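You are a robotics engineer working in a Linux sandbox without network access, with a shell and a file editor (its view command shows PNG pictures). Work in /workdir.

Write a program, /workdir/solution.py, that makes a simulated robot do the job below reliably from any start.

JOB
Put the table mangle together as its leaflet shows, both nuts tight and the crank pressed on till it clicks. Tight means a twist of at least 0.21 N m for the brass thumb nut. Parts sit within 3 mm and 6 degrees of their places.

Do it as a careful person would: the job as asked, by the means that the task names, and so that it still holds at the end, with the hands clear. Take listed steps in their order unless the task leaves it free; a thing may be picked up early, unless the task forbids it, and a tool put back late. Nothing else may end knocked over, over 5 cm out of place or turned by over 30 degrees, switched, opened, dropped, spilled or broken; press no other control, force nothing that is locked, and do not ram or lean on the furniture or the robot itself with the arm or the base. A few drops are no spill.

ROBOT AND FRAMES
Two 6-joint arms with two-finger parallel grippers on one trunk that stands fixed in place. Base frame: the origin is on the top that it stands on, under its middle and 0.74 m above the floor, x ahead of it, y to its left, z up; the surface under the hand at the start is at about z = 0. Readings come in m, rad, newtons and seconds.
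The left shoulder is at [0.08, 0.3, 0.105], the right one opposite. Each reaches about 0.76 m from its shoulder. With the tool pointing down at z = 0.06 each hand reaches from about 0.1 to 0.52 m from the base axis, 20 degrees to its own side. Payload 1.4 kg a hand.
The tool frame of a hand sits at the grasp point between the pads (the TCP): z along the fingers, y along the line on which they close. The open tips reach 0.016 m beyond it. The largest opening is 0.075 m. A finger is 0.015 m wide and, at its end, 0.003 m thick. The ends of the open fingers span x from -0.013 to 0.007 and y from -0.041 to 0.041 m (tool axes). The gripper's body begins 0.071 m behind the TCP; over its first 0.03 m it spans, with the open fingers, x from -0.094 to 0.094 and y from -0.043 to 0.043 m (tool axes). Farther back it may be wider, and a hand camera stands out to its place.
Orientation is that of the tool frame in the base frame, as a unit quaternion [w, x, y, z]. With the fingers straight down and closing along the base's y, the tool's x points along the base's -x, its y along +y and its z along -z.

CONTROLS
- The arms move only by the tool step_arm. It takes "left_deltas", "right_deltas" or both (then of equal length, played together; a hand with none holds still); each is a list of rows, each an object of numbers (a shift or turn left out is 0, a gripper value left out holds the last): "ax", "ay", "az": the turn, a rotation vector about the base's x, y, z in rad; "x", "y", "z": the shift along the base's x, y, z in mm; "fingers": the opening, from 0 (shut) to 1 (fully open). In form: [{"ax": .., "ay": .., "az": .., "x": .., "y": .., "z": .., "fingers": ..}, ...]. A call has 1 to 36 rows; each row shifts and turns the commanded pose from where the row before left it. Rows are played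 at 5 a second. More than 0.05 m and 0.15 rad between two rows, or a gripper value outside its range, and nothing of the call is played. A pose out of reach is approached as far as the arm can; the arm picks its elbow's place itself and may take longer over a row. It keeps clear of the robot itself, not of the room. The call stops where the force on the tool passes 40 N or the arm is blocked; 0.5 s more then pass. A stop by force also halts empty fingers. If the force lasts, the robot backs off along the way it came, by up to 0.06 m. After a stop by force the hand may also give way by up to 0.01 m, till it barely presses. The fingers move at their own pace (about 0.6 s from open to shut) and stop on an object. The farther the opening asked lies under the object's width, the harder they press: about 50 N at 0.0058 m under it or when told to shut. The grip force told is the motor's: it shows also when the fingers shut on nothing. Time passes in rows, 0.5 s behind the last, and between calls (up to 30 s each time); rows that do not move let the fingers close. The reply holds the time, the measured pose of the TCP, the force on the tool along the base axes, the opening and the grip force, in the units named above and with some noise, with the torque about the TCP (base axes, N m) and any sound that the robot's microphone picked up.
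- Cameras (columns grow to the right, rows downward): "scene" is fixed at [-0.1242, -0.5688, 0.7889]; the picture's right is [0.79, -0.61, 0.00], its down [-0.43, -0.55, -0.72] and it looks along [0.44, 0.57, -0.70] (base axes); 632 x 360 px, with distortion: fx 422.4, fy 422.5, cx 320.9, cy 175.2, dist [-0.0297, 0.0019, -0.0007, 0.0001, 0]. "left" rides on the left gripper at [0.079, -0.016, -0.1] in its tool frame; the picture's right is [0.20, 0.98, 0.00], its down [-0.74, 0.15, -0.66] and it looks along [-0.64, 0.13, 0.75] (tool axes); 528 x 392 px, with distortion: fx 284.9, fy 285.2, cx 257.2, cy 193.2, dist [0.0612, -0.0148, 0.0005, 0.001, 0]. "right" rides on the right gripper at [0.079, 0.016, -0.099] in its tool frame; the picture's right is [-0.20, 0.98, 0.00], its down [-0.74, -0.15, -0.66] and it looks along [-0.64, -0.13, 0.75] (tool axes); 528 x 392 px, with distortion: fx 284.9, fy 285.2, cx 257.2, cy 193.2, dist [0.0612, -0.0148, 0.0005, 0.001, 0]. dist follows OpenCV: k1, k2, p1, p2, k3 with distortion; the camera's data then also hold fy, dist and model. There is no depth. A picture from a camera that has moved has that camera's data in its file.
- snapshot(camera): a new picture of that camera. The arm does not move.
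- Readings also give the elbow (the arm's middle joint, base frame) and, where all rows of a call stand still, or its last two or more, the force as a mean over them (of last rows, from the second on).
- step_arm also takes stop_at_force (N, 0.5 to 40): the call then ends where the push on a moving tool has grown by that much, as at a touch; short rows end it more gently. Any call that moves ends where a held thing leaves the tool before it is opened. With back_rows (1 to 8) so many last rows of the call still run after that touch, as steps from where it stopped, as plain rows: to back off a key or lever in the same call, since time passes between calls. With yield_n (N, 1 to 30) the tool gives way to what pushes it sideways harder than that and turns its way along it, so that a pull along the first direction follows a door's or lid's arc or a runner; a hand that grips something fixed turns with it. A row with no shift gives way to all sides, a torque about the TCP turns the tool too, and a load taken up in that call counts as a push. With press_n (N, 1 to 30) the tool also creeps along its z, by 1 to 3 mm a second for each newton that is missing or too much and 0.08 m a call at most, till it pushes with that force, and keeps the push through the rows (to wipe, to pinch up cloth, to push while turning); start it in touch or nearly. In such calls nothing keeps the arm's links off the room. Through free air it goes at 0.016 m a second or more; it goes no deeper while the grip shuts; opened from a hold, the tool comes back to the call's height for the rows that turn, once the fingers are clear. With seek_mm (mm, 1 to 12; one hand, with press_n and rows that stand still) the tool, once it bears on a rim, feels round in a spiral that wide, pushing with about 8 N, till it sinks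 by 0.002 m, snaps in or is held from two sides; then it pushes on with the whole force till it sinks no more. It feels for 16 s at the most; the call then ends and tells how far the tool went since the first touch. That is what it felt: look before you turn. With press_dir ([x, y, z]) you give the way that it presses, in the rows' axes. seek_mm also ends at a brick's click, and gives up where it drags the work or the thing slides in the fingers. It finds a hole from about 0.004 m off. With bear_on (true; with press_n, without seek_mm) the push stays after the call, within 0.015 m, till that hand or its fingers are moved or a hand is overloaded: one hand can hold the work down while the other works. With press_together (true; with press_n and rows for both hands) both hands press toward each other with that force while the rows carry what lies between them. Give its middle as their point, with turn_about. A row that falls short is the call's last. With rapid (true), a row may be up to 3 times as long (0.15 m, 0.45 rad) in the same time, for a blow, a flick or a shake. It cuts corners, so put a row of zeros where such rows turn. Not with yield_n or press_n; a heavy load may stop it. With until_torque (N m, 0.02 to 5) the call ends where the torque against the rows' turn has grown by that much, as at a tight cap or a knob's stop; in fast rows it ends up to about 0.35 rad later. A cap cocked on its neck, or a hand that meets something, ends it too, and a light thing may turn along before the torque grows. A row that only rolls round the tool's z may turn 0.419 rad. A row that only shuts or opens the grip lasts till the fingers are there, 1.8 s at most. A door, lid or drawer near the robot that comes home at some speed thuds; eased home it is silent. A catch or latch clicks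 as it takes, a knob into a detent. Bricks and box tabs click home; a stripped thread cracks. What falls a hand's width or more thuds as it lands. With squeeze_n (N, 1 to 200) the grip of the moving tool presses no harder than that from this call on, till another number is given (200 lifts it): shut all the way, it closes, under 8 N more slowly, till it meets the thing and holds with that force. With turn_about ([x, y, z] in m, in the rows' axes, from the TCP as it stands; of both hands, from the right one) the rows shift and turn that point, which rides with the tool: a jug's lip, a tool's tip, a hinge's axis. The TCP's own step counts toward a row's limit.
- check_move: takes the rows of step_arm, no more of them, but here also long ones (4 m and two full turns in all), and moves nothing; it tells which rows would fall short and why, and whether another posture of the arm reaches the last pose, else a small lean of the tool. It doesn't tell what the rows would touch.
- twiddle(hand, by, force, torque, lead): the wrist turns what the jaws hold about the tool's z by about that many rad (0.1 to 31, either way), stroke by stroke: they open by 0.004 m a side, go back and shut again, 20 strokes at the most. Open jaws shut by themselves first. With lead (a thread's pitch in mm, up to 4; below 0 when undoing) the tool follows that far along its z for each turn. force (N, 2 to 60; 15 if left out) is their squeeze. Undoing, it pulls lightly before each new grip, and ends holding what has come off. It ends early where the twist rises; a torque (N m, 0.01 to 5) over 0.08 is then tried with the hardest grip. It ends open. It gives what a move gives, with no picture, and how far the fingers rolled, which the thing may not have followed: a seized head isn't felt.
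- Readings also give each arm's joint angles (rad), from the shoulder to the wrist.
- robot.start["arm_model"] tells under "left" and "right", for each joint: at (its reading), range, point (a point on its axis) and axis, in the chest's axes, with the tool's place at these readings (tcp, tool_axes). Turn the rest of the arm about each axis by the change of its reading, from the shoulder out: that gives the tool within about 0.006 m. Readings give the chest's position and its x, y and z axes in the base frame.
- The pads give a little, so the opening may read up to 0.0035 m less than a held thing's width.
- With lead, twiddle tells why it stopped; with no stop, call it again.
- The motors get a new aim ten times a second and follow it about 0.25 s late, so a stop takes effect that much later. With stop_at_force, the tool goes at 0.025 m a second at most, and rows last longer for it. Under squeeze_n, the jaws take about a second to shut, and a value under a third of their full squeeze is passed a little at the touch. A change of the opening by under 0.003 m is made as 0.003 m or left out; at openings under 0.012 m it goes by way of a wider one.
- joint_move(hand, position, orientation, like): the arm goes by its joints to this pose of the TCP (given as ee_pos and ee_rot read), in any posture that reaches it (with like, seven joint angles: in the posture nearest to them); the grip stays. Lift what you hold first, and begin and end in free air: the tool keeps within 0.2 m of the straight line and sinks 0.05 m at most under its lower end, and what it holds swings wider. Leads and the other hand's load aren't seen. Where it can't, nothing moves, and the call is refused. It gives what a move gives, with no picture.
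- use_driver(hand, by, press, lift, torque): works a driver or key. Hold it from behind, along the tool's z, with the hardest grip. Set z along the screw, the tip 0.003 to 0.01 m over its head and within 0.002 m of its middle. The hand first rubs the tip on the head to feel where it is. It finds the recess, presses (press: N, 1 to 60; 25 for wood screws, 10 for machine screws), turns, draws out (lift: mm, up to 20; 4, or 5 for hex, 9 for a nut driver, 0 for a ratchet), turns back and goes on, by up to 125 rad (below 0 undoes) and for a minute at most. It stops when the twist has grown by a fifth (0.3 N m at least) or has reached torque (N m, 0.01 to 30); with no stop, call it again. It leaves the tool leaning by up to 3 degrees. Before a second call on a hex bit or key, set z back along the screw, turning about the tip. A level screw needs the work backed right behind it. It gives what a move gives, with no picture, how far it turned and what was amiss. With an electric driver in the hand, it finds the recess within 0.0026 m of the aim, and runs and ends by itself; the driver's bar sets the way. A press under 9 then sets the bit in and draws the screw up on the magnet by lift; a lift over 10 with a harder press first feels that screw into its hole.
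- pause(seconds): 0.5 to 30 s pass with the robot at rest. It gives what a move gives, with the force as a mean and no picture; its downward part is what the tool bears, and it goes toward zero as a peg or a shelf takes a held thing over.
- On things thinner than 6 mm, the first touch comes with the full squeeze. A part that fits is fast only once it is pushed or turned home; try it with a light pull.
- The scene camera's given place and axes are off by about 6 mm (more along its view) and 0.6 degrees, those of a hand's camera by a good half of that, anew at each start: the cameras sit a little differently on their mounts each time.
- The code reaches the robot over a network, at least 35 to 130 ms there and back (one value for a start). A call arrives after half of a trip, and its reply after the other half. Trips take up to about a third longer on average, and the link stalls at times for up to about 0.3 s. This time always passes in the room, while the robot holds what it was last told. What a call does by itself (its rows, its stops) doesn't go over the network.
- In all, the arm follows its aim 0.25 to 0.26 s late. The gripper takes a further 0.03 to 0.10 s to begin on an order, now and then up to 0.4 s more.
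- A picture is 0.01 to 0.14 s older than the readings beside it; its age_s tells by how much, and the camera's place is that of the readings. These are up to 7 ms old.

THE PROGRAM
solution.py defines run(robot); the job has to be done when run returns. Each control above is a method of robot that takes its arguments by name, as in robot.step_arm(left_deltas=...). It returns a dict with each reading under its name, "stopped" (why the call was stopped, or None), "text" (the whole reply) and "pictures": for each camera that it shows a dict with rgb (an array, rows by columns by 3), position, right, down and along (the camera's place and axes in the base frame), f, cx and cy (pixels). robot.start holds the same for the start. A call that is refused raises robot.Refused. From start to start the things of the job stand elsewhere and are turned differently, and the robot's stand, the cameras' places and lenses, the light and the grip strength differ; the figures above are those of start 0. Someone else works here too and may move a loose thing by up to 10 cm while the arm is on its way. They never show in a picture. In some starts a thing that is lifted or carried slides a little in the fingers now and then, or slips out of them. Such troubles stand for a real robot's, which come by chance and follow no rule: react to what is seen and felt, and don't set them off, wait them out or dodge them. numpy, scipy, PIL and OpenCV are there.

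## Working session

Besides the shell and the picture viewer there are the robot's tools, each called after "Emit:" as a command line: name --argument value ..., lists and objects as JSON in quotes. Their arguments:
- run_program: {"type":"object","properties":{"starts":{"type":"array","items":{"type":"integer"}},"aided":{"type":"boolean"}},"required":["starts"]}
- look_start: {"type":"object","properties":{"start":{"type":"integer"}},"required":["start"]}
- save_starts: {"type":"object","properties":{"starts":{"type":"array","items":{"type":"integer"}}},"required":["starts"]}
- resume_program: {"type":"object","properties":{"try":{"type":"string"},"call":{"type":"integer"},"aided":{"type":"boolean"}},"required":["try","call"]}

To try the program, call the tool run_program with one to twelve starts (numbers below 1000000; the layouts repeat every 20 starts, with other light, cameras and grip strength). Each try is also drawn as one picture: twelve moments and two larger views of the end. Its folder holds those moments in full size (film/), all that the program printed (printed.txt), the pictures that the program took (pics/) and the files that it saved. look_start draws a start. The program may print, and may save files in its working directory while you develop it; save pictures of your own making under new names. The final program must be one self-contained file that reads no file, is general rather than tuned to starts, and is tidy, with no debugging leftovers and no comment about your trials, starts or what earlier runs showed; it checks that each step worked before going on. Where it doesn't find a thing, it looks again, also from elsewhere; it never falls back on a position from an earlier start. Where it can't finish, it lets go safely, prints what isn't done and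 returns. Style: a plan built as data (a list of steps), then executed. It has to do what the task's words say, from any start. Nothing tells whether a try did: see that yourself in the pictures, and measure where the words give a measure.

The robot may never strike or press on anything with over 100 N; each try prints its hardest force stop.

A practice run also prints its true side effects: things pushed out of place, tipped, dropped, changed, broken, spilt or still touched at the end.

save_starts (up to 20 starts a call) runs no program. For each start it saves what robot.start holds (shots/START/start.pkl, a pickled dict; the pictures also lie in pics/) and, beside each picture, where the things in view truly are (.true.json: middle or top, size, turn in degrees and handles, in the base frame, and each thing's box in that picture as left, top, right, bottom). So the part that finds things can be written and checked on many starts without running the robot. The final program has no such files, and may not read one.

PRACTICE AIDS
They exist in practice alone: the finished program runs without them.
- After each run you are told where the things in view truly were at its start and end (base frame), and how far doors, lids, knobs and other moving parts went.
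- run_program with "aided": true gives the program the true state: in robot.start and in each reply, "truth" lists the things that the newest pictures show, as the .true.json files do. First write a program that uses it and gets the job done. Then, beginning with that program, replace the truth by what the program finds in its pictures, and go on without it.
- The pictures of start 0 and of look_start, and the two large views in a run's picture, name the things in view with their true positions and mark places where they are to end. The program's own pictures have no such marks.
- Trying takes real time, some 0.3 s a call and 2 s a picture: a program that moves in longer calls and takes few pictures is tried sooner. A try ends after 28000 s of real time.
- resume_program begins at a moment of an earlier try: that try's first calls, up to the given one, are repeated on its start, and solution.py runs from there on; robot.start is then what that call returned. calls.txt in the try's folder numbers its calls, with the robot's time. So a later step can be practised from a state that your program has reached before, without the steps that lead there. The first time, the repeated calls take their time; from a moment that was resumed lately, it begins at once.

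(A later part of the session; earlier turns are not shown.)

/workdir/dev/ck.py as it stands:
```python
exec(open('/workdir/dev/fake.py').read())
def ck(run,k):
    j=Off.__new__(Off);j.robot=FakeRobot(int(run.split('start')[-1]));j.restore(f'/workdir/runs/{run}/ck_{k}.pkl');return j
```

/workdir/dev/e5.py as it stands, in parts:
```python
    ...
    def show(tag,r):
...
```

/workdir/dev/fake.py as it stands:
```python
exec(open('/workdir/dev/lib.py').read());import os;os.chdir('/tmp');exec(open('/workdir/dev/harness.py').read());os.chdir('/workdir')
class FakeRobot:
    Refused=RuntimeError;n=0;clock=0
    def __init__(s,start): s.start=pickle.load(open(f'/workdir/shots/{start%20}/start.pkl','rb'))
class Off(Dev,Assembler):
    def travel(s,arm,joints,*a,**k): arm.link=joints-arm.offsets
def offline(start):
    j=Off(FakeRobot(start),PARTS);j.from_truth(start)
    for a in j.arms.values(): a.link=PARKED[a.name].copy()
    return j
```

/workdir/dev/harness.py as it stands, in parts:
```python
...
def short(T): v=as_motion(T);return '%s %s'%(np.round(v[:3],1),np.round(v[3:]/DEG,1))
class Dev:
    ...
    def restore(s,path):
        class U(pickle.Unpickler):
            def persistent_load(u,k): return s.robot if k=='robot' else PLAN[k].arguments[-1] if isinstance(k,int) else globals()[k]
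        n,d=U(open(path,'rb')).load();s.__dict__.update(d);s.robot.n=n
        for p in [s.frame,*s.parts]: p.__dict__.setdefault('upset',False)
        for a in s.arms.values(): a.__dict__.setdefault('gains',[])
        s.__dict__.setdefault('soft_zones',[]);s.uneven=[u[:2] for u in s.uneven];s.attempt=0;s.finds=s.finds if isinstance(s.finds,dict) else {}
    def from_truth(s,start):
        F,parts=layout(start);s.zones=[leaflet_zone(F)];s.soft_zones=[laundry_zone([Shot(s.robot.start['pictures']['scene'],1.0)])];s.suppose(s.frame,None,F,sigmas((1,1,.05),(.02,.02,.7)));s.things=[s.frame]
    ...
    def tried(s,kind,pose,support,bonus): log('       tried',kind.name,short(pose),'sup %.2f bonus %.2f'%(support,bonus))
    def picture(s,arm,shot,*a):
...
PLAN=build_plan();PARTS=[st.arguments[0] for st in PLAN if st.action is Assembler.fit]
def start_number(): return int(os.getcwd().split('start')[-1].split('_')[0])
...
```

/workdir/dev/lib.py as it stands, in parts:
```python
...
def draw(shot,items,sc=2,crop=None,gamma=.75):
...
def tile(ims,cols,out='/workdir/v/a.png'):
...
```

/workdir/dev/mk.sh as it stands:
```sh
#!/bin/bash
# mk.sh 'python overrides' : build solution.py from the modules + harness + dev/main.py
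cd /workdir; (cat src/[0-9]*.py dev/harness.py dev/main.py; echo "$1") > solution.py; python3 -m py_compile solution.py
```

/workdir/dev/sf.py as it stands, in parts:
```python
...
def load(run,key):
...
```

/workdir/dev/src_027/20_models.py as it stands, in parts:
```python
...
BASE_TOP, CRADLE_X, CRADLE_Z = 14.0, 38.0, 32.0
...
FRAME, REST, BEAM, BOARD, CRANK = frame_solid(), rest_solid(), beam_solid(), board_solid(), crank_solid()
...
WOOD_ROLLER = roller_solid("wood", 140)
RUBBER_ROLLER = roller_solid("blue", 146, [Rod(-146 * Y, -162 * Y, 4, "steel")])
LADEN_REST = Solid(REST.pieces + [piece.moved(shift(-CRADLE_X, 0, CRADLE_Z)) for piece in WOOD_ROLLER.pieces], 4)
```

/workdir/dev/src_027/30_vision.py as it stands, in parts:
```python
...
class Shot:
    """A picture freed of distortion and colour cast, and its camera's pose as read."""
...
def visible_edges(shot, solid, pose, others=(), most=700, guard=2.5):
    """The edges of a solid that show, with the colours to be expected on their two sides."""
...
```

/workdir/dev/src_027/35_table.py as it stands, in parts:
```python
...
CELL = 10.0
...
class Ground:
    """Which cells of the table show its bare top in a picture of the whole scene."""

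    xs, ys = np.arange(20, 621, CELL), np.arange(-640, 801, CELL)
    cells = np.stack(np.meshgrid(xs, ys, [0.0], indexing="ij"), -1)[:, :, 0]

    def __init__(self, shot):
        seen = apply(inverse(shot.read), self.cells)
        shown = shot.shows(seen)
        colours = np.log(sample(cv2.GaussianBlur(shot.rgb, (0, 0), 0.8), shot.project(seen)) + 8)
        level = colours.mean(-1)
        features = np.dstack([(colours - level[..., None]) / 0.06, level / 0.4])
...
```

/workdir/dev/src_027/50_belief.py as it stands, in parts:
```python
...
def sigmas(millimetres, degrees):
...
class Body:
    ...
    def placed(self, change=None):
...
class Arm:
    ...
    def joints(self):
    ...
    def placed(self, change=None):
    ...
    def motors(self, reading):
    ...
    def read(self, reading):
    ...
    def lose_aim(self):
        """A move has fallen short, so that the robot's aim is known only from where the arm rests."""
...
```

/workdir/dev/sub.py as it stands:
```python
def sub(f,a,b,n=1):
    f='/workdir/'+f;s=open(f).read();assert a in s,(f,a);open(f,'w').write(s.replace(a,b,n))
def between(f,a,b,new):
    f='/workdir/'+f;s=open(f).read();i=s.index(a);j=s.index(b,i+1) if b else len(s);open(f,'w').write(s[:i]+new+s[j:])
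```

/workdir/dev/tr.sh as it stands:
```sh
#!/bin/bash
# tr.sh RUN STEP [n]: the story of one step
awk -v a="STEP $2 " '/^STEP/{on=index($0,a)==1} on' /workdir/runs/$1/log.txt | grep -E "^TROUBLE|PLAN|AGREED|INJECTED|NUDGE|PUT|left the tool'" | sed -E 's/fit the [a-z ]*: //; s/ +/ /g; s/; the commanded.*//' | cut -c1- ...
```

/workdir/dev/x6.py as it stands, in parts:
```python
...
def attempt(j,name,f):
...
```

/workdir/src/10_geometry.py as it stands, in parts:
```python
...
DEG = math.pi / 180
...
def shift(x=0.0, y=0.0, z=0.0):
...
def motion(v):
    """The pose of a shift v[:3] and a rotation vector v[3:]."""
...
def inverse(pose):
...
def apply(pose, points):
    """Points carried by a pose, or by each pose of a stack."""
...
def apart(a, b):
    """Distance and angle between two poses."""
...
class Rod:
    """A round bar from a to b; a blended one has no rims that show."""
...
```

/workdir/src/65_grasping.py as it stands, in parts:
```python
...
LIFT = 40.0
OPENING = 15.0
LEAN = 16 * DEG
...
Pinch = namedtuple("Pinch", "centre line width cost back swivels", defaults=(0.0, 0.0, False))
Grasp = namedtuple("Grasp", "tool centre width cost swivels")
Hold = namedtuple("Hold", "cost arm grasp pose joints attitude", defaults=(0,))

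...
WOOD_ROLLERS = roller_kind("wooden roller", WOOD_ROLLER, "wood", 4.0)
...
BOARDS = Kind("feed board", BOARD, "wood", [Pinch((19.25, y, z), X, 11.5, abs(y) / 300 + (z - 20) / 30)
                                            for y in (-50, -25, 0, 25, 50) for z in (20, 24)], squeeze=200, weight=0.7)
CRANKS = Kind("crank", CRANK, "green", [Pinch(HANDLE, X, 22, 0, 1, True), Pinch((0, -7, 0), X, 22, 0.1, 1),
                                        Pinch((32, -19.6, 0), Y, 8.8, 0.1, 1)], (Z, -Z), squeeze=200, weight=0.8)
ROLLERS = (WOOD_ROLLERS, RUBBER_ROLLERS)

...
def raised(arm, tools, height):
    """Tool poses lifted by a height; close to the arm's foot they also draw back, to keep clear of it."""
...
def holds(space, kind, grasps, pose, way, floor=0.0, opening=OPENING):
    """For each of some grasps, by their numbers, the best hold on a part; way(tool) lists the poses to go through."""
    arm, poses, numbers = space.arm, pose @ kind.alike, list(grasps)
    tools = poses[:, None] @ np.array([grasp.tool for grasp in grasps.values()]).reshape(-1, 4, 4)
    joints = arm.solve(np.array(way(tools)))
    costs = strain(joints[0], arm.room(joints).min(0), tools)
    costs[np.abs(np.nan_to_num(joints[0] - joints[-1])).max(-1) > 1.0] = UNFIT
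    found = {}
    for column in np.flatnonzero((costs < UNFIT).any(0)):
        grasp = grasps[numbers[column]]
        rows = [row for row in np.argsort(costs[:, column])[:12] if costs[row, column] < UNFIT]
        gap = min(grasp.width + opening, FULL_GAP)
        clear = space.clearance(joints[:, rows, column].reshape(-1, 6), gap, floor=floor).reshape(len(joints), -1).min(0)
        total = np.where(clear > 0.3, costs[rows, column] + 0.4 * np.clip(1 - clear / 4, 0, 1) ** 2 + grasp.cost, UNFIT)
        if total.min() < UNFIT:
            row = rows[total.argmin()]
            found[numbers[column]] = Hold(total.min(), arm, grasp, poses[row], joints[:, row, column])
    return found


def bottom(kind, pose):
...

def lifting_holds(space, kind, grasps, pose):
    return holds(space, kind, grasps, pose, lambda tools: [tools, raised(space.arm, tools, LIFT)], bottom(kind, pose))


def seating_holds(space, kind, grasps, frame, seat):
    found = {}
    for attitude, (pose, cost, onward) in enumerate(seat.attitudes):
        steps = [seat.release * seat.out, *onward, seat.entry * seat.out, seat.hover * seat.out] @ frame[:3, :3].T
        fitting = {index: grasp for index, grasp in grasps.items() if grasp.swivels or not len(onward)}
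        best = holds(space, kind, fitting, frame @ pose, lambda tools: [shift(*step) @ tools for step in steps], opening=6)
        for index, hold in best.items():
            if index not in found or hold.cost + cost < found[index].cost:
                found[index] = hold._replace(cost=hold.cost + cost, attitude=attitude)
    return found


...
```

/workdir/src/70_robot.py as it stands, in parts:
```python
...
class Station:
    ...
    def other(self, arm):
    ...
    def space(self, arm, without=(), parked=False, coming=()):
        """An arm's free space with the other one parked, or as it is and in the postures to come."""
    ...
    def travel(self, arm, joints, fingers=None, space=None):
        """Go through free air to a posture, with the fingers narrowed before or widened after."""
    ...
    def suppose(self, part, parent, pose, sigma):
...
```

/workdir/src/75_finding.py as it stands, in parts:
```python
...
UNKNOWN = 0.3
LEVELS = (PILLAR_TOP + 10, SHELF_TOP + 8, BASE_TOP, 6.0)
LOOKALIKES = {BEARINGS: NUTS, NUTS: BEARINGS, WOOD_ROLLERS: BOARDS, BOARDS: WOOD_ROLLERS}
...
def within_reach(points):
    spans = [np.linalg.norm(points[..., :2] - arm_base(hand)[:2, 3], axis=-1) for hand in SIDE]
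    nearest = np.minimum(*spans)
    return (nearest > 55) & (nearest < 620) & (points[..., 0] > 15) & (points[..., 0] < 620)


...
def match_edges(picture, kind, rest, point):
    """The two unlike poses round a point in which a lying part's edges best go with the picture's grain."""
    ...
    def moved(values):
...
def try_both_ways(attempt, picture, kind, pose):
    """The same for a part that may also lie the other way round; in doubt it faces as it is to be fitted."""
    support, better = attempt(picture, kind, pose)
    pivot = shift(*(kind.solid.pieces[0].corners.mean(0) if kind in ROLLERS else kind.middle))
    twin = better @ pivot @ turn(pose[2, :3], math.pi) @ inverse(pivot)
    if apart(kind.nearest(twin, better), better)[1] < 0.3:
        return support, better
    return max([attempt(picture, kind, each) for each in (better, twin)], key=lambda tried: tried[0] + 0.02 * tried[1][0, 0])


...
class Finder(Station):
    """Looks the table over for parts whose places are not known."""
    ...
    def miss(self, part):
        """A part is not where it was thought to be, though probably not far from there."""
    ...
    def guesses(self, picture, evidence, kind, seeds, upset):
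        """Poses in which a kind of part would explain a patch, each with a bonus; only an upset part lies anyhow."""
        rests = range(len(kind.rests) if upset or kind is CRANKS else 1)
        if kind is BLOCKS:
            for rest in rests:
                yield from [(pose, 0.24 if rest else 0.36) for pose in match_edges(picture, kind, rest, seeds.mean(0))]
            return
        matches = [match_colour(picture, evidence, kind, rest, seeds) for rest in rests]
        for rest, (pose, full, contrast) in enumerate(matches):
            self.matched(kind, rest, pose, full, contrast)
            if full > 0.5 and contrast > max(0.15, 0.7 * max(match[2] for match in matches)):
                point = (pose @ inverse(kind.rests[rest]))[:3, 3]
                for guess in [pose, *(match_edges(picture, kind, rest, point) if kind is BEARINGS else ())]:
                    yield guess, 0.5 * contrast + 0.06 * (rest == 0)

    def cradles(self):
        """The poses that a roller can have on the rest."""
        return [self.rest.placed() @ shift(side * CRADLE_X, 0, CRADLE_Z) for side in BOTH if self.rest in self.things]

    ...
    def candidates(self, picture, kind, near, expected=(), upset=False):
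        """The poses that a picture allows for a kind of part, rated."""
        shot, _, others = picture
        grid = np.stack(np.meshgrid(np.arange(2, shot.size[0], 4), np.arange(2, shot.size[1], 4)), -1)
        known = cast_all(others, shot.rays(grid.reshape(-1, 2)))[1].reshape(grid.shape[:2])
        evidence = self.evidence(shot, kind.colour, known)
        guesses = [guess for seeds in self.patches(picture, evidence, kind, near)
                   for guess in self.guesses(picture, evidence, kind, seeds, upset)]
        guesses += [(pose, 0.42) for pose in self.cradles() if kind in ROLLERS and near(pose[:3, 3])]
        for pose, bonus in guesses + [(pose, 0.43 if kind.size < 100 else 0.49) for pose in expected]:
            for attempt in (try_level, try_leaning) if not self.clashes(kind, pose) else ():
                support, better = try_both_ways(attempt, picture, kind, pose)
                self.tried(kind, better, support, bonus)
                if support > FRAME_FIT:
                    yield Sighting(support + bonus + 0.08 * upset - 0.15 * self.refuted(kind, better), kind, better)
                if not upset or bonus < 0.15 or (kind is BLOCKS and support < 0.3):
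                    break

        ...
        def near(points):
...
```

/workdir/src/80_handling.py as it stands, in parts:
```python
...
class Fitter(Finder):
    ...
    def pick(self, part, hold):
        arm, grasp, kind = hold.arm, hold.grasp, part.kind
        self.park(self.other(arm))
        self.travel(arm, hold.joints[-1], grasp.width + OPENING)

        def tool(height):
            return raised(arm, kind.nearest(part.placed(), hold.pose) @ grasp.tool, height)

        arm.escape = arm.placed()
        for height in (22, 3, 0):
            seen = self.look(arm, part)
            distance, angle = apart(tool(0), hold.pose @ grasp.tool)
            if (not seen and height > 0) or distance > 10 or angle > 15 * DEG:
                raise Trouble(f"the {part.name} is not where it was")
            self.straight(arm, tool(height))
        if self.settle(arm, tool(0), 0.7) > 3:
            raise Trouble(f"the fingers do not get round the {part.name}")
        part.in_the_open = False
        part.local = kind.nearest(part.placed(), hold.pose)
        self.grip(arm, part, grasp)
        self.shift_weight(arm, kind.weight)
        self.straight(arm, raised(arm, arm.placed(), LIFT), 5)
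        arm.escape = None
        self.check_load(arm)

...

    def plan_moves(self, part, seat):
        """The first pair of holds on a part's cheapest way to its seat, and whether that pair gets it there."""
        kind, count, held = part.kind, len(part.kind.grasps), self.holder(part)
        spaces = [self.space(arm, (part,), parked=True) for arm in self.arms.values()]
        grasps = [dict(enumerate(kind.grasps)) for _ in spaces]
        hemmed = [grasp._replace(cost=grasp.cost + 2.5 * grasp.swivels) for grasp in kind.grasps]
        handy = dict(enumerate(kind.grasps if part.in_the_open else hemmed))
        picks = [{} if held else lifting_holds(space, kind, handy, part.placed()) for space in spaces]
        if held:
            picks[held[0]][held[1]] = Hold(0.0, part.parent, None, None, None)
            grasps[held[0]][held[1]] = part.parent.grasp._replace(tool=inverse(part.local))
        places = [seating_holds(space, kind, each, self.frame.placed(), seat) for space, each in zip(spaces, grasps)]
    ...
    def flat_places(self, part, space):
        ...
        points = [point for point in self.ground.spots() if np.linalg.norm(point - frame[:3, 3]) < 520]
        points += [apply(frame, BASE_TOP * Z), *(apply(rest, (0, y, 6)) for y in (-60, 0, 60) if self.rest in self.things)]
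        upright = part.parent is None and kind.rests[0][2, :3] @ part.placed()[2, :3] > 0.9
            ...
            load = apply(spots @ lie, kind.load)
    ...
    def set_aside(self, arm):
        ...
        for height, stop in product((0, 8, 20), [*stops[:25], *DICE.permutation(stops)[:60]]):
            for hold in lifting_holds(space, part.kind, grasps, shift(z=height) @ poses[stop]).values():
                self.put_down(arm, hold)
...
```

View /workdir/v/a.png

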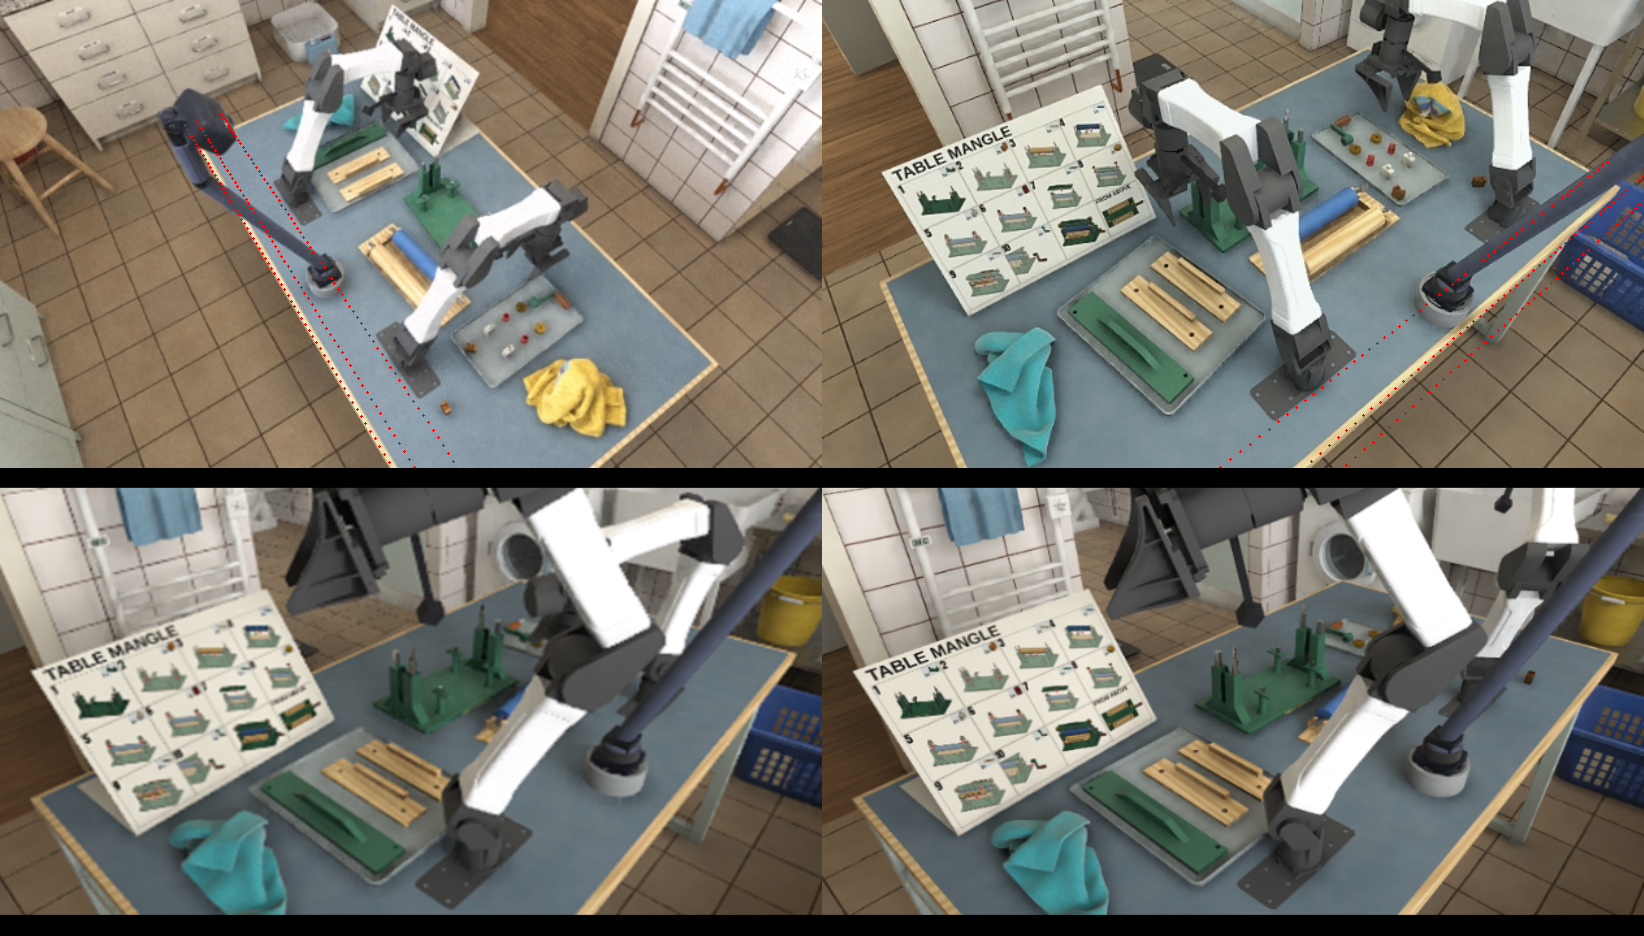

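```bash
cd /workdir; cat dev/gm.py | head -30; python3 - <<'E'
exec(open('/workdir/dev/sub.py').read())
# A: search area
sub('src/35_table.py','np.arange(20, 621, CELL)','np.arange(-50, 621, CELL)')
sub('src/75_finding.py','(points[..., 0] > 15) & (points[..., 0] < 620)','(points[..., 0] > -45) & (points[..., 0] < 620)')
# B: letting go from just above
sub('src/65_grasping.py','''def lifting_holds(space, kind, grasps, pose):
    return holds(space, kind, grasps, pose, lambda tools: [tools, raised(space.arm, tools, LIFT)], bottom(kind, pose))''',
'''def lifting_holds(space, kind, grasps, pose, height=0.0, opening=OPENING):
    """The holds for taking up or putting down a part that lies in a pose, or that is held at a height over it."""
    return holds(space, kind, grasps, shift(z=height) @ pose, lambda tools: [tools, raised(space.arm, tools, LIFT)],
                 bottom(kind, pose), opening)''')
sub('src/80_handling.py','lifting_holds(space, part.kind, grasps, shift(z=height) @ poses[stop])','lifting_holds(space, part.kind, grasps, poses[stop], height)')
# C: crank on its hub
sub('src/65_grasping.py','''Pinch((32, -19.6, 0), Y, 8.8, 0.1, 1)], (Z, -Z), squeeze=200, weight=0.8)''','''Pinch((32, -19.6, 0), Y, 8.8, 0.1, 1)],
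              (Z, -Z, (-15.2, -57, 0)), squeeze=200, weight=0.8)''')
sub('src/75_finding.py','rests = range(len(kind.rests) if upset or kind is CRANKS else 1)','rests = range(len(kind.rests) if upset else 2 if kind is CRANKS else 1)')
# E: direction of the wooden roller
sub('src/75_finding.py','''    return max([attempt(picture, kind, each) for each in (better, twin)], key=lambda tried: tried[0] + 0.02 * tried[1][0, 0])''',
'''    bias = 1.0 if kind is WOOD_ROLLERS else 0.02
    return max([attempt(picture, kind, each) for each in (better, twin)], key=lambda tried: tried[0] + bias * tried[1][1, 1])''')
E
grep -n "def unit" -A3 src/10_geometry.py; cat dev/lib.py | head -20
```

```text
# gm.py RUN K [x,y ...] : scene picture with ground map
import sys
exec(open('/workdir/dev/ck.py').read())
run,k=sys.argv[1],int(sys.argv[2])
j=ck(run,k);g=j.ground
from PIL import Image
pics=sorted(glob.glob(f'/workdir/runs/{run}/pics/*scene*.png'));print(pics)
im=np.array(Image.open(pics[-1]).convert('RGB'))
m=np.zeros(g.bare.shape+(3,),np.uint8);m[g.bare]=(200,200,200);m[~g.bare]=(200,60,60)
m=cv2.resize(m[::-1,::-1],None,fx=8,fy=8,interpolation=cv2.INTER_NEAREST).copy()
def px(p): return int((g.ys[-1]-p[1])/CELL*8+4),int((g.xs[-1]-p[0])/CELL*8+4)
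for p in g.spots(): cv2.circle(m,px(p),4,(0,0,255),-1)
for a in sys.argv[3:]: cv2.circle(m,px([float(v) for v in a.split(',')]),7,(0,160,0),2)
im=cv2.resize(im,(m.shape[1],int(im.shape[0]*m.shape[1]/im.shape[1])))
Image.fromarray(np.vstack([im,m])).save('/workdir/v/a.png')
23:def unit(v):
24-    v = np.asarray(v, float)
25-    return v / np.maximum(np.linalg.norm(v, axis=-1, keepdims=True), 1e-12)
26-
import sys,pickle,time,json,glob
for _f in sorted(glob.glob('/workdir/src/[0-9]*.py')): exec(compile(open(_f).read(),_f,'exec'))
np.set_printoptions(precision=2,suppress=True,linewidth=170)
_Shot=Shot
class Shot(_Shot):
    def __init__(s,p,gains=None): super().__init__(p,p.get('gains',whitening(p)) if gains is None else gains)
def canvas(shot,sc=1,gamma=.75): return cv2.resize((255*np.clip(shot.rgb[::-1,::-1,::-1]/255,0,1)**gamma).astype(np.uint8),None,fx=sc,fy=sc,interpolation=cv2.INTER_CUBIC)
def draw(shot,items,sc=2,crop=None,gamma=.75):
    im=canvas(shot,sc,gamma)
    for e in items:
        if not len(e.points): continue
        pl,pk=edge_profiles(shot,e,5);t,w=pick_peaks(pl,pk,np.zeros(len(pl)),1.5)
        for u,tt,ww in zip(shot.size-1-e.pixels,t,w):
            c=(255,0,255) if ww>.3 and abs(tt)<.8 else ((0,255,255) if ww>.3 else (255,255,0))
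            q=np.round((u+.5)*sc-.5).astype(int);im[max(q[1],0):q[1]+1+(sc>1.6),max(q[0],0):q[0]+1+(sc>1.6)]=c
    if crop is not None: im=im[int(crop[1]*sc):int(crop[3]*sc),int(crop[0]*sc):int(crop[2]*sc)]
    return im
def tile(ims,cols,out='/workdir/v/a.png'):
    ims=list(ims);h=max(i.shape[0] for i in ims); w=max(i.shape[1] for i in ims)
    ims=[cv2.copyMakeBorder(i,0,h-i.shape[0],0,w-i.shape[1],0) for i in ims]
```

```bash
cd /workdir; export OMP_NUM_THREADS=1; python3 - <<'E'
exec(open('/workdir/dev/sub.py').read())
sub('dev/harness.py',"        for p in [s.frame,*s.parts]: p.__dict__.setdefault('upset',False)\n","""        for p in [s.frame,*s.parts]: p.__dict__.setdefault('upset',False)
        m=len(Ground.xs)-len(s.unseen);pad=lambda a:np.pad(a,((m,0),(0,0)),'edge')
        s.unseen=pad(s.unseen);s.leads={k:pad(v) for k,v in s.leads.items()};s.ground.bare=pad(s.ground.bare);s.ground.room=pad(s.ground.room)
""")
E
cat > dev/onrest.py <<'E'
exec(open('/workdir/dev/ck.py').read())
def scan(j,run,n):
    d=pickle.load(open(f'/workdir/runs/{run}/scans/{n}_0.pkl','rb'))
    for h,a in j.arms.items(): a.link=d['link'][h];a.error,a.parent.local,a.camera.local,a.gap=d['arms'][h]
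    shot=Shot(d['pic']);arm=j.arms[d['hand']];return arm,shot
if __name__=='__main__' and sys.argv[1:]:
  run='028_start512';j=ck(run,18);part=[p for p in j.parts if p.kind is BOARDS and p.seat is None][0];j.things.remove(part);part.upset=True
  print('rest',short(j.rest.placed()))
  ims=[]
  for n in sys.argv[1:]:
    arm,shot=scan(j,run,n);pic=Finder.picture(j,arm,shot);t=time.time();res=[]
    for x,y in product((-20,20),(-40,0,40)):
        for pose in match_edges(pic,BOARDS,0,apply(j.rest.placed(),(x,y,6))):
            sup,b=try_both_ways(try_level,pic,BOARDS,pose);res.append((sup,b))
    res.sort(key=lambda r:-r[0]);print(n,'%.1fs'%(time.time()-t),[('%.2f'%s,short(b)) for s,b in res[:4]])
    ims.append(draw(shot,[visible_edges(shot,BOARD,inverse(pic.camera)@b,pic.others,3000) for s,b in res[:1]],1))
  tile(ims,3)
E
python3 dev/onrest.py 1085 1087 1090 1092 1095 1100
```

```text
Traceback (most recent call last):
  File "/workdir/dev/onrest.py", line 7, in <module>
    run='028_start512';j=ck(run,18);part=[p for p in j.parts if p.kind is BOARDS and p.seat is None][0];j.things.remove(part);part.upset=True
                                                                                                        ~~~~~~~~~~~~~~~^^^^^^
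ValueError: list.remove(x): x not in list
```

View /workdir/v/a.png

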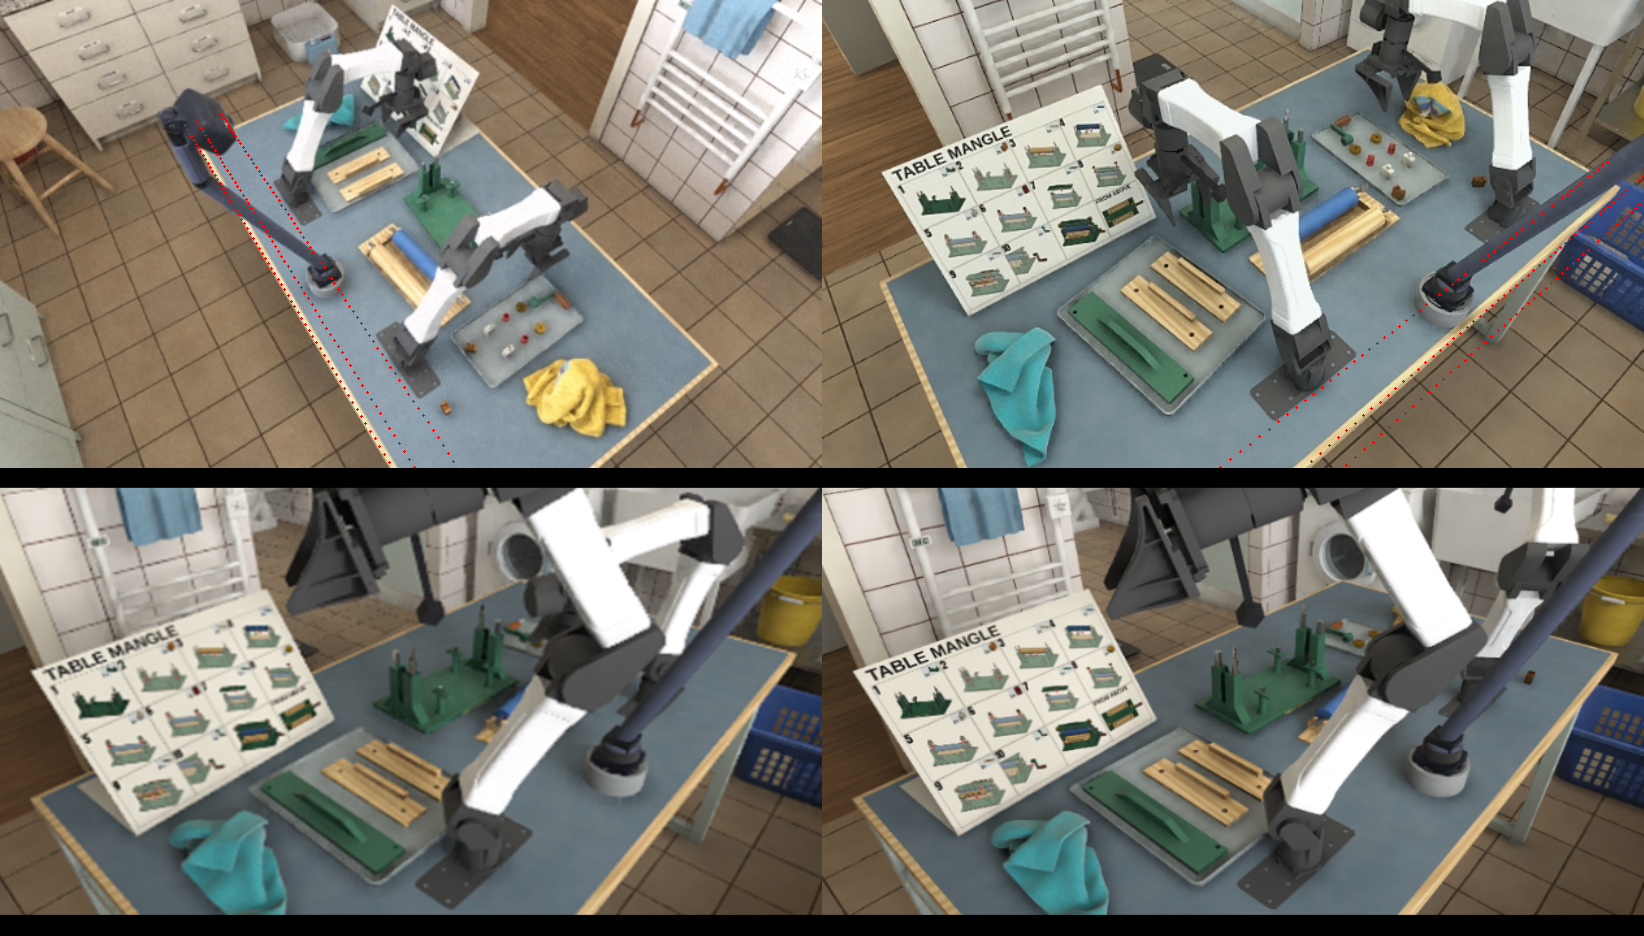

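```bash
cd /workdir; export OMP_NUM_THREADS=1; sed -i 's/j.things.remove(part);part.upset/j.things=[t for t in j.things if t is not part];part.upset/' dev/onrest.py; python3 dev/onrest.py 1085 1087 1090 1092 1095 1100; dev/tr.sh 028_start512 17 12
```

```text
rest [265.6   5.    0. ] [0.  0.  3.4]
1085 2.6s [('0.73', '[297.6  -1.5   6. ] [0.  0.  0.8]'), ('0.73', '[297.6  -1.5   6. ] [0.  0.  0.8]'), ('0.72', '[297.6  -1.5   6. ] [0.  0.  0.8]'), ('0.47', '[297.7 -22.4   6. ] [0.  0.  0.7]')]
1087 2.7s [('0.70', '[297.9  -1.1   6. ] [0.  0.  0.7]'), ('0.70', '[297.9  -1.1   6. ] [0.  0.  0.7]'), ('0.70', '[297.9  -1.1   6. ] [0.  0.  0.7]'), ('0.58', '[298.4  24.1   6. ] [  -0.    -0.  -179.2]')]
1090 1.6s [('0.23', '[302.   38.8   6. ] [  -0.    -0.  -177.2]'), ('0.17', '[296.3   7.7   6. ] [0.  0.  0.8]'), ('0.16', '[296.5  -4.    6. ] [0.  0.  0.8]'), ('0.16', '[295.9  38.3   6. ] [0.  0.  0.7]')]
1092 2.1s [('0.84', '[297.4  -0.9   6. ] [0.  0.  0.8]'), ('0.84', '[297.4  -0.9   6. ] [0.  0.  0.8]'), ('0.83', '[297.4  -0.9   6. ] [0.  0.  0.8]'), ('0.50', '[298.  -50.2   6. ] [0.  0.  0.8]')]
1095 0.0s []
1100 2.4s [('0.72', '[297.3  -1.1   6. ] [0.  0.  0.9]'), ('0.72', '[297.3  -1.1   6. ] [0.  0.  0.9]'), ('0.71', '[297.3  -1.1   6. ] [0.  0.  0.9]'), ('0.51', '[297.6 -28.1   6. ] [0.  0.  0.8]')]
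 PLAN 0.8 L [] w12 pick 15/0.64 seat 15/0.23
 PLAN 0.4 L [] w12 pick held seat 15/0.23
 INJECTED feed board [288.4 189.3 107.3] [ -0. -0.4 -93.3]
TROUBLE #975 injected 
 log(' INJECTED',arm.load.name,short(arm.load.placed()));s.set_fingers(arm,0);raise Dropped('injected')
 PLAN 0.8 L [] w12 pick 15/0.64 seat 15/0.23
 PLAN 0.4 L [] w12 pick held seat 15/0.24
```

View /workdir/v/a.png

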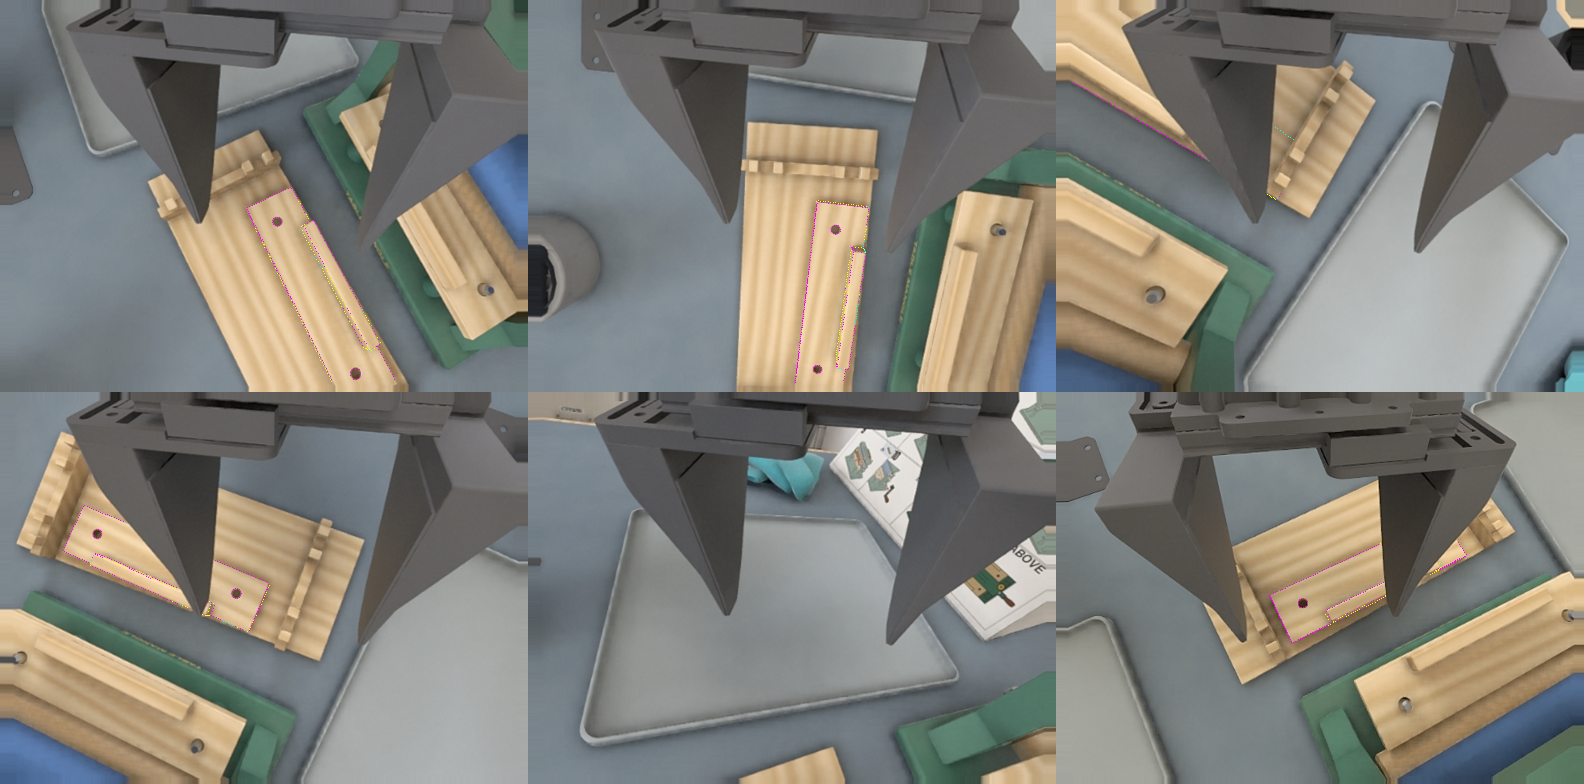

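```bash
cd /workdir; export OMP_NUM_THREADS=1; grep -n "^class Rod" -A22 src/10_geometry.py | head -40; python3 - <<'E'
exec(open('/workdir/dev/sub.py').read())
sub('src/75_finding.py','''    def cradles(self):''','''    def guesses_on_rest(self, picture, kind, near):
        """Poses in which a wooden part may lie on the roller rest, against which its colour does not show."""
        for x, y in product((-20, 20), (-40, 0, 40)) if self.rest in self.things else ():
            point = apply(self.rest.placed(), (x, y, CRADLE_Z - 22 if kind in ROLLERS else REST_TOP))
            yield from [(pose, 0.2) for pose in match_edges(picture, kind, 0, point)] if near(point) else ()

    def cradles(self):''')
sub('src/75_finding.py','''        for pose, bonus in guesses + [(pose, 0.43''','''        guesses += self.guesses_on_rest(picture, kind, near) if upset and kind.colour == "wood" else ()
        for pose, bonus in guesses + [(pose, 0.43''')
sub('src/75_finding.py','BASE_TOP, 6.0)','BASE_TOP, REST_TOP)')
sub('src/80_handling.py','apply(rest, (0, y, 6))','apply(rest, (0, y, REST_TOP))')
sub('src/65_grasping.py','OPENING = 15.0','OPENING, NARROW = 15.0, 6.0')
sub('src/65_grasping.py','"cost arm grasp pose joints attitude", defaults=(0,))','"cost arm grasp pose joints gap attitude", defaults=(None, None, None, None, 0))')
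sub('src/65_grasping.py','joints[:, row, column])','joints[:, row, column], gap)')
sub('src/65_grasping.py','for step in steps], opening=6)','for step in steps], 0, NARROW)')
sub('src/80_handling.py','self.travel(arm, hold.joints[-1], grasp.width + OPENING)','self.travel(arm, hold.joints[-1], hold.gap)')
sub('src/80_handling.py','Hold(0.0, part.parent, None, None, None)','Hold(0.0, part.parent)')
sub('src/80_handling.py','''        hemmed = [grasp._replace(cost=grasp.cost + 2.5 * grasp.swivels) for grasp in kind.grasps]
        handy = dict(enumerate(kind.grasps if part.in_the_open else hemmed))
        picks = [{} if held else lifting_holds(space, kind, handy, part.placed()) for space in spaces]
''','''        picks = [{}, {}] if held else self.picks(part)
''')
sub('src/80_handling.py','''    def plan_moves(self, part, seat):''','''    def picks(self, part):
        """For each arm, its holds on a lying part. If need be the fingers open less, and wedge two rollers apart."""
        wary = 0 if part.in_the_open else 2.5
        grasps = dict(enumerate(grasp._replace(cost=grasp.cost + wary * grasp.swivels) for grasp in part.kind.grasps))
        rollers = [other for other in self.things if other.solid in (WOOD_ROLLER, RUBBER_ROLLER) and other.seat is None]
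        for opening, yielding in ((OPENING, [part]), (NARROW, [part]), (NARROW, rollers if part in rollers else [part])):
            spaces = [self.space(arm, yielding, parked=True) for arm in self.arms.values()]
            for space in spaces:
                space.zones += [ROLLER_CORE.moved(other.placed()) for other in yielding if other is not part]
            found = [lifting_holds(space, part.kind, grasps, part.placed(), 0, opening) for space in spaces]
            if any(found) or not part.upset:
                break
        return found

    def plan_moves(self, part, seat):''')
sub('src/20_models.py','LADEN_REST =','ROLLER_CORE = Rod(-110 * Y, 110 * Y, 13, "")\nLADEN_REST =')
E
sed -n 1,12p src/20_models.py
```

```text
155:class Rod:
156-    """A round bar from a to b; a blended one has no rims that show."""
157-
158-    def __init__(self, a, b, radius, colour, blended=False):
159-        self.a, self.b = np.array(a, float), np.array(b, float)
160-        self.radius, self.colour, self.blended = radius, colour, blended
161-        self.length = np.linalg.norm(self.b - self.a)
162-        self.axis = (self.b - self.a) / self.length
163-        u, v = across(self.axis)
164-        self.corners = np.array([end + radius * (i * u + j * v) for end in (self.a, self.b)
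165-                                 for i in (-1, 1) for j in (-1, 1)])
166-
167-    def moved(self, pose):
168-        return Rod(apply(pose, self.a), apply(pose, self.b), self.radius, self.colour, self.blended)
169-
170-    def distance(self, points):
171-        along = (points - self.a) @ self.axis
172-        radial = np.linalg.norm(points - self.a - along[..., None] * self.axis, axis=-1)
173-        return np.maximum(radial - self.radius, np.abs(along - self.length / 2) - self.length / 2)
174-
175-    def entry(self, eye, rays):
176-        start, rate = (eye - self.a) @ self.axis, rays @ self.axis
177-        offset, flat = eye - self.a - start * self.axis, rays - np.outer(rate, self.axis)


# ----------------------------------------------------------------------------
# The mangle. The frame's origin is under its middle, y runs along the rollers
# to the left, x from the front board to the rear one.
# ----------------------------------------------------------------------------

POST_Y, POST_TOP, STUD_X, STUD_TOP, PILLAR_TOP = 124.0, 122.6, 22.5, 182.0, 155.0
PIN_X, PIN_Y, SHELF_TOP, PIN_TOP = 48.0, 75.0, 66.6, 79.5
BASE_TOP, CRADLE_X, CRADLE_Z = 14.0, 38.0, 32.0
HANDLE = np.array([62.0, -55, 0])
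BOTH = (-1, 1)
```

```bash
cd /workdir; export OMP_NUM_THREADS=1; sed -i 's/^BASE_TOP, CRADLE_X, CRADLE_Z = 14.0, 38.0, 32.0/BASE_TOP, REST_TOP, CRADLE_X, CRADLE_Z = 14.0, 6.0, 38.0, 32.0/' src/20_models.py
cat > /tmp/t1.py <<'E'
exec(open('/workdir/dev/ck.py').read())
for run,p,r in (('028_start300',(242.4,-31.1,30.6),(0,0,7.1)),('028_start313',(348,-45,22),(0,0,-3.8)),('028_start309',(240.1,19.1,37.4),(-6.8,0,14.7))):
    j=ck(run,6);part=[p for p in j.parts if p.kind is WOOD_ROLLERS][0];part.local=motion(np.r_[p,np.array(r)*DEG]);part.upset=True
    print([ (t.name,short(t.placed())) for t in j.things if 'roller' in t.name])
    try:
        pick,place,final=j.plan_moves(part,PLAN[6].arguments[1]);T=pick.pose@pick.grasp.tool;print(run,j.last_plan,pick.gap,'closing',T[:3,1],'z',T[:3,2])
    except Trouble as e: print(run,e)
E
python3 /tmp/t1.py; timeout 500 python3 dev/drop.py 'crank:2' 16 
```

```text
[('rubber roller', '[288.  -17.   31.9] [-0.1 -0.   6.9]'), ('roller rest', '[250.6 -22.9   0. ] [0.  0.  7.1]'), ('wooden roller', '[242.4 -31.1  30.6] [0.  0.  7.1]')]
028_start300 0.7 L [] w44 pick 15/0.59 seat 33/0.34 50.0 closing [0.99 0.12 0.  ] z [ 0.03 -0.26 -0.97]
[('rubber roller', '[300.1 -82.1  32.1] [-0.  -0.   4.3]'), ('roller rest', '[261.7 -84.2   0. ] [0.  0.  4.5]'), ('wooden roller', '[348. -45.  22.] [ 0.   0.  -3.8]')]
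028_start313 1.0 R [] w44 pick 15/0.56 seat 33/0.42 50.0 closing [-1.    0.07  0.  ] z [ 0.02  0.26 -0.97]
[('rubber roller', '[284.3  23.2  31.4] [ 0.1  0.  13.1]'), ('roller rest', '[247.1  14.7   0. ] [ 0.   0.  13.1]'), ('wooden roller', '[240.1  19.1  37.4] [-6.8  0.  14.7]')]
028_start309 0.9 L [] w44 pick 49/0.59 seat 33/0.34 59.0 closing [0.67 0.26 0.69] z [ 0.74 -0.16 -0.66]
crank 2 100% 1.6s R R nudge R RR nudge nudge R R nudge R nudge nudge R R
```

```bash
cd /workdir; cat > dev/res1.py <<'E'
_C={300:(6,271,WOOD_ROLLERS,(298,-36,150),8),313:(6,253,WOOD_ROLLERS,(384,-45,200),8),309:(6,262,WOOD_ROLLERS,(308,-21,150),8),505:(19,1218,CRANKS,(400,-135,60),21),508:(19,1113,CRANKS,(327,-117,150),21),512:(18,1084,BOARDS,(326,12,200),19)}[start_number()]
RESUME=('/workdir/runs/028_start%d/ck_%d.pkl'%(start_number(),_C[0]),_C[0]);LAST=_C[4]
def PATCH(j):
    j.robot.n=_C[1]
    for a in j.arms.values(): a.link=a.motors(j.robot.start);a.read(j.robot.start);a.lose_aim()
    part=[p for p in j.parts if p.kind is _C[2] and p.seat is None][0];j.suppose(part,None,shift(*_C[3]),sigmas(20,20));j.miss(part)
E
dev/mk.sh "$(cat dev/res1.py)"; sed -n '270,273p' runs/028_start300/calls.txt | cut -c1-150; sed -n '1109,1114p' runs/028_start508/calls.txt | cut -c1-150; sed -n '1080,1085p' runs/028_start512/calls.txt | cut -c1-150
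```

```text
270 598.6 s step_arm
271 598.6 s snapshot
272 609.4 s step_arm
273 609.4 s snapshot
1109 2093.2 s step_arm
1110 2094.4 s step_arm
1111 2095.6 s step_arm
1112 2099.3 s step_arm
1113 2100.8 s step_arm
1114 2100.9 s snapshot
1080 1914.7 s step_arm
1081 1915.9 s step_arm
1082 1917.1 s step_arm
1083 1923.0 s step_arm
1084 1928.2 s step_arm
1085 1928.3 s snapshot
```

Emit:
resume_program --try "028_start300" --call 271

```text
start 300: the program ran to its end; ended at 797 s after 111 calls; force stops 0; side effects: none; picture: runs/029_start300/film.png
truly, at the start (base frame, m): mangle frame middle [0.441, 0.012, 0.091], turned -87.0 degrees; bronze bearing middle [0.236, -0.321, 0.016], turned -101.0 degrees; pressure block middle [0.295, -0.297, 0.023], turned -82.0 degrees; coil spring middle [0.349, -0.29, 0.017], turned -82.0 degrees; bronze bearing middle [0.223, -0.271, 0.016], turned 109.0 degrees; pressure block middle [0.305, -0.368, 0.023], turned -82.0 degrees; coil spring middle [0.358, -0.361, 0.017], turned -82.0 degrees; wooden roller middle [0.212, -0.027, 0.032], turned 7.0 degrees; rubber roller middle [0.289, -0.029, 0.032], turned 7.0 degrees; feed board middle [0.326, 0.315, 0.015], turned -2.0 degrees; feed board middle [0.323, 0.235, 0.015], turned -2.0 degrees; top beam middle [0.33, 0.407, 0.02], turned -2.0 degrees; brass thumb nut middle [0.4, -0.283, 0.012], turned -82.0 degrees; brass thumb nut middle [0.41, -0.354, 0.012], turned -82.0 degrees; mangle crank middle [0.473, -0.309, 0.015], turned 7.0 degrees; small parts tray middle [0.364, -0.324, 0.006], turned -82.0 degrees
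truly, at the end (base frame, m): mangle frame middle [0.441, 0.012, 0.091], turned -87.0 degrees; pressure block middle [0.295, -0.297, 0.023], turned -82.0 degrees; coil spring middle [0.349, -0.29, 0.017], turned -82.0 degrees; pressure block middle [0.305, -0.368, 0.023], turned -82.0 degrees; coil spring middle [0.358, -0.361, 0.017], turned -82.0 degrees; wooden roller middle [0.44, 0.011, 0.058], turned -177.0 degrees; rubber roller middle [0.441, 0.001, 0.102], turned -177.0 degrees; feed board middle [0.326, 0.315, 0.015], turned -2.0 degrees; feed board middle [0.323, 0.235, 0.015], turned -2.0 degrees; top beam middle [0.33, 0.407, 0.02], turned -2.0 degrees; brass thumb nut middle [0.4, -0.283, 0.012], turned -82.0 degrees; brass thumb nut middle [0.41, -0.354, 0.012], turned -82.0 degrees; mangle crank middle [0.473, -0.309, 0.015], turned 7.0 degrees
DONE
```

Emit:
resume_program --try "028_start313" --call 253

```text
start 313: the program ran to its end; ended at 852 s after 131 calls; force stops 0; side effects: none; picture: runs/030_start313/film.png
truly, at the start (base frame, m): mangle frame middle [0.45, -0.048, 0.091], turned -97.0 degrees; bronze bearing middle [0.235, -0.357, 0.016], turned 83.0 degrees; pressure block middle [0.285, -0.336, 0.023], turned -90.0 degrees; coil spring middle [0.339, -0.336, 0.017], turned -90.0 degrees; bronze bearing middle [0.12, -0.473, 0.012], turned -102.0 degrees; pressure block middle [0.285, -0.408, 0.023], turned -90.0 degrees; coil spring middle [0.339, -0.408, 0.017], turned -90.0 degrees; wooden roller middle [0.219, -0.086, 0.032], turned 5.0 degrees; rubber roller middle [0.296, -0.09, 0.032], turned 5.0 degrees; feed board middle [0.327, 0.297, 0.015], turned -6.0 degrees; feed board middle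 [0.319, 0.218, 0.015], turned -6.0 degrees; top beam middle [0.336, 0.389, 0.02], turned -6.0 degrees; brass thumb nut middle [0.391, -0.336, 0.012], turned -90.0 degrees; brass thumb nut middle [0.391, -0.408, 0.012], turned -90.0 degrees; mangle crank middle [0.459, -0.372, 0.015], turned -1.0 degrees; long parts tray middle [0.328, 0.307, 0.006], turned -96.0 degrees
truly, at the end (base frame, m): mangle frame middle [0.45, -0.048, 0.091], turned -97.0 degrees; pressure block middle [0.285, -0.336, 0.023], turned -90.0 degrees; coil spring middle [0.339, -0.336, 0.017], turned -90.0 degrees; pressure block middle [0.285, -0.408, 0.023], turned -90.0 degrees; coil spring middle [0.339, -0.408, 0.017], turned -90.0 degrees; wooden roller middle [0.449, -0.05, 0.058], turned 173.0 degrees; rubber roller middle [0.449, -0.061, 0.102], turned -7.0 degrees; feed board middle [0.327, 0.297, 0.015], turned -6.0 degrees; feed board middle [0.319, 0.218, 0.015], turned -6.0 degrees; top beam middle [0.336, 0.389, 0.02], turned -6.0 degrees; brass thumb nut middle [0.391, -0.336, 0.012], turned -90.0 degrees; brass thumb nut middle [0.391, -0.408, 0.012], turned -90.0 degrees; mangle crank middle [0.459, -0.372, 0.015], turned -1.0 degrees
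DONE
```

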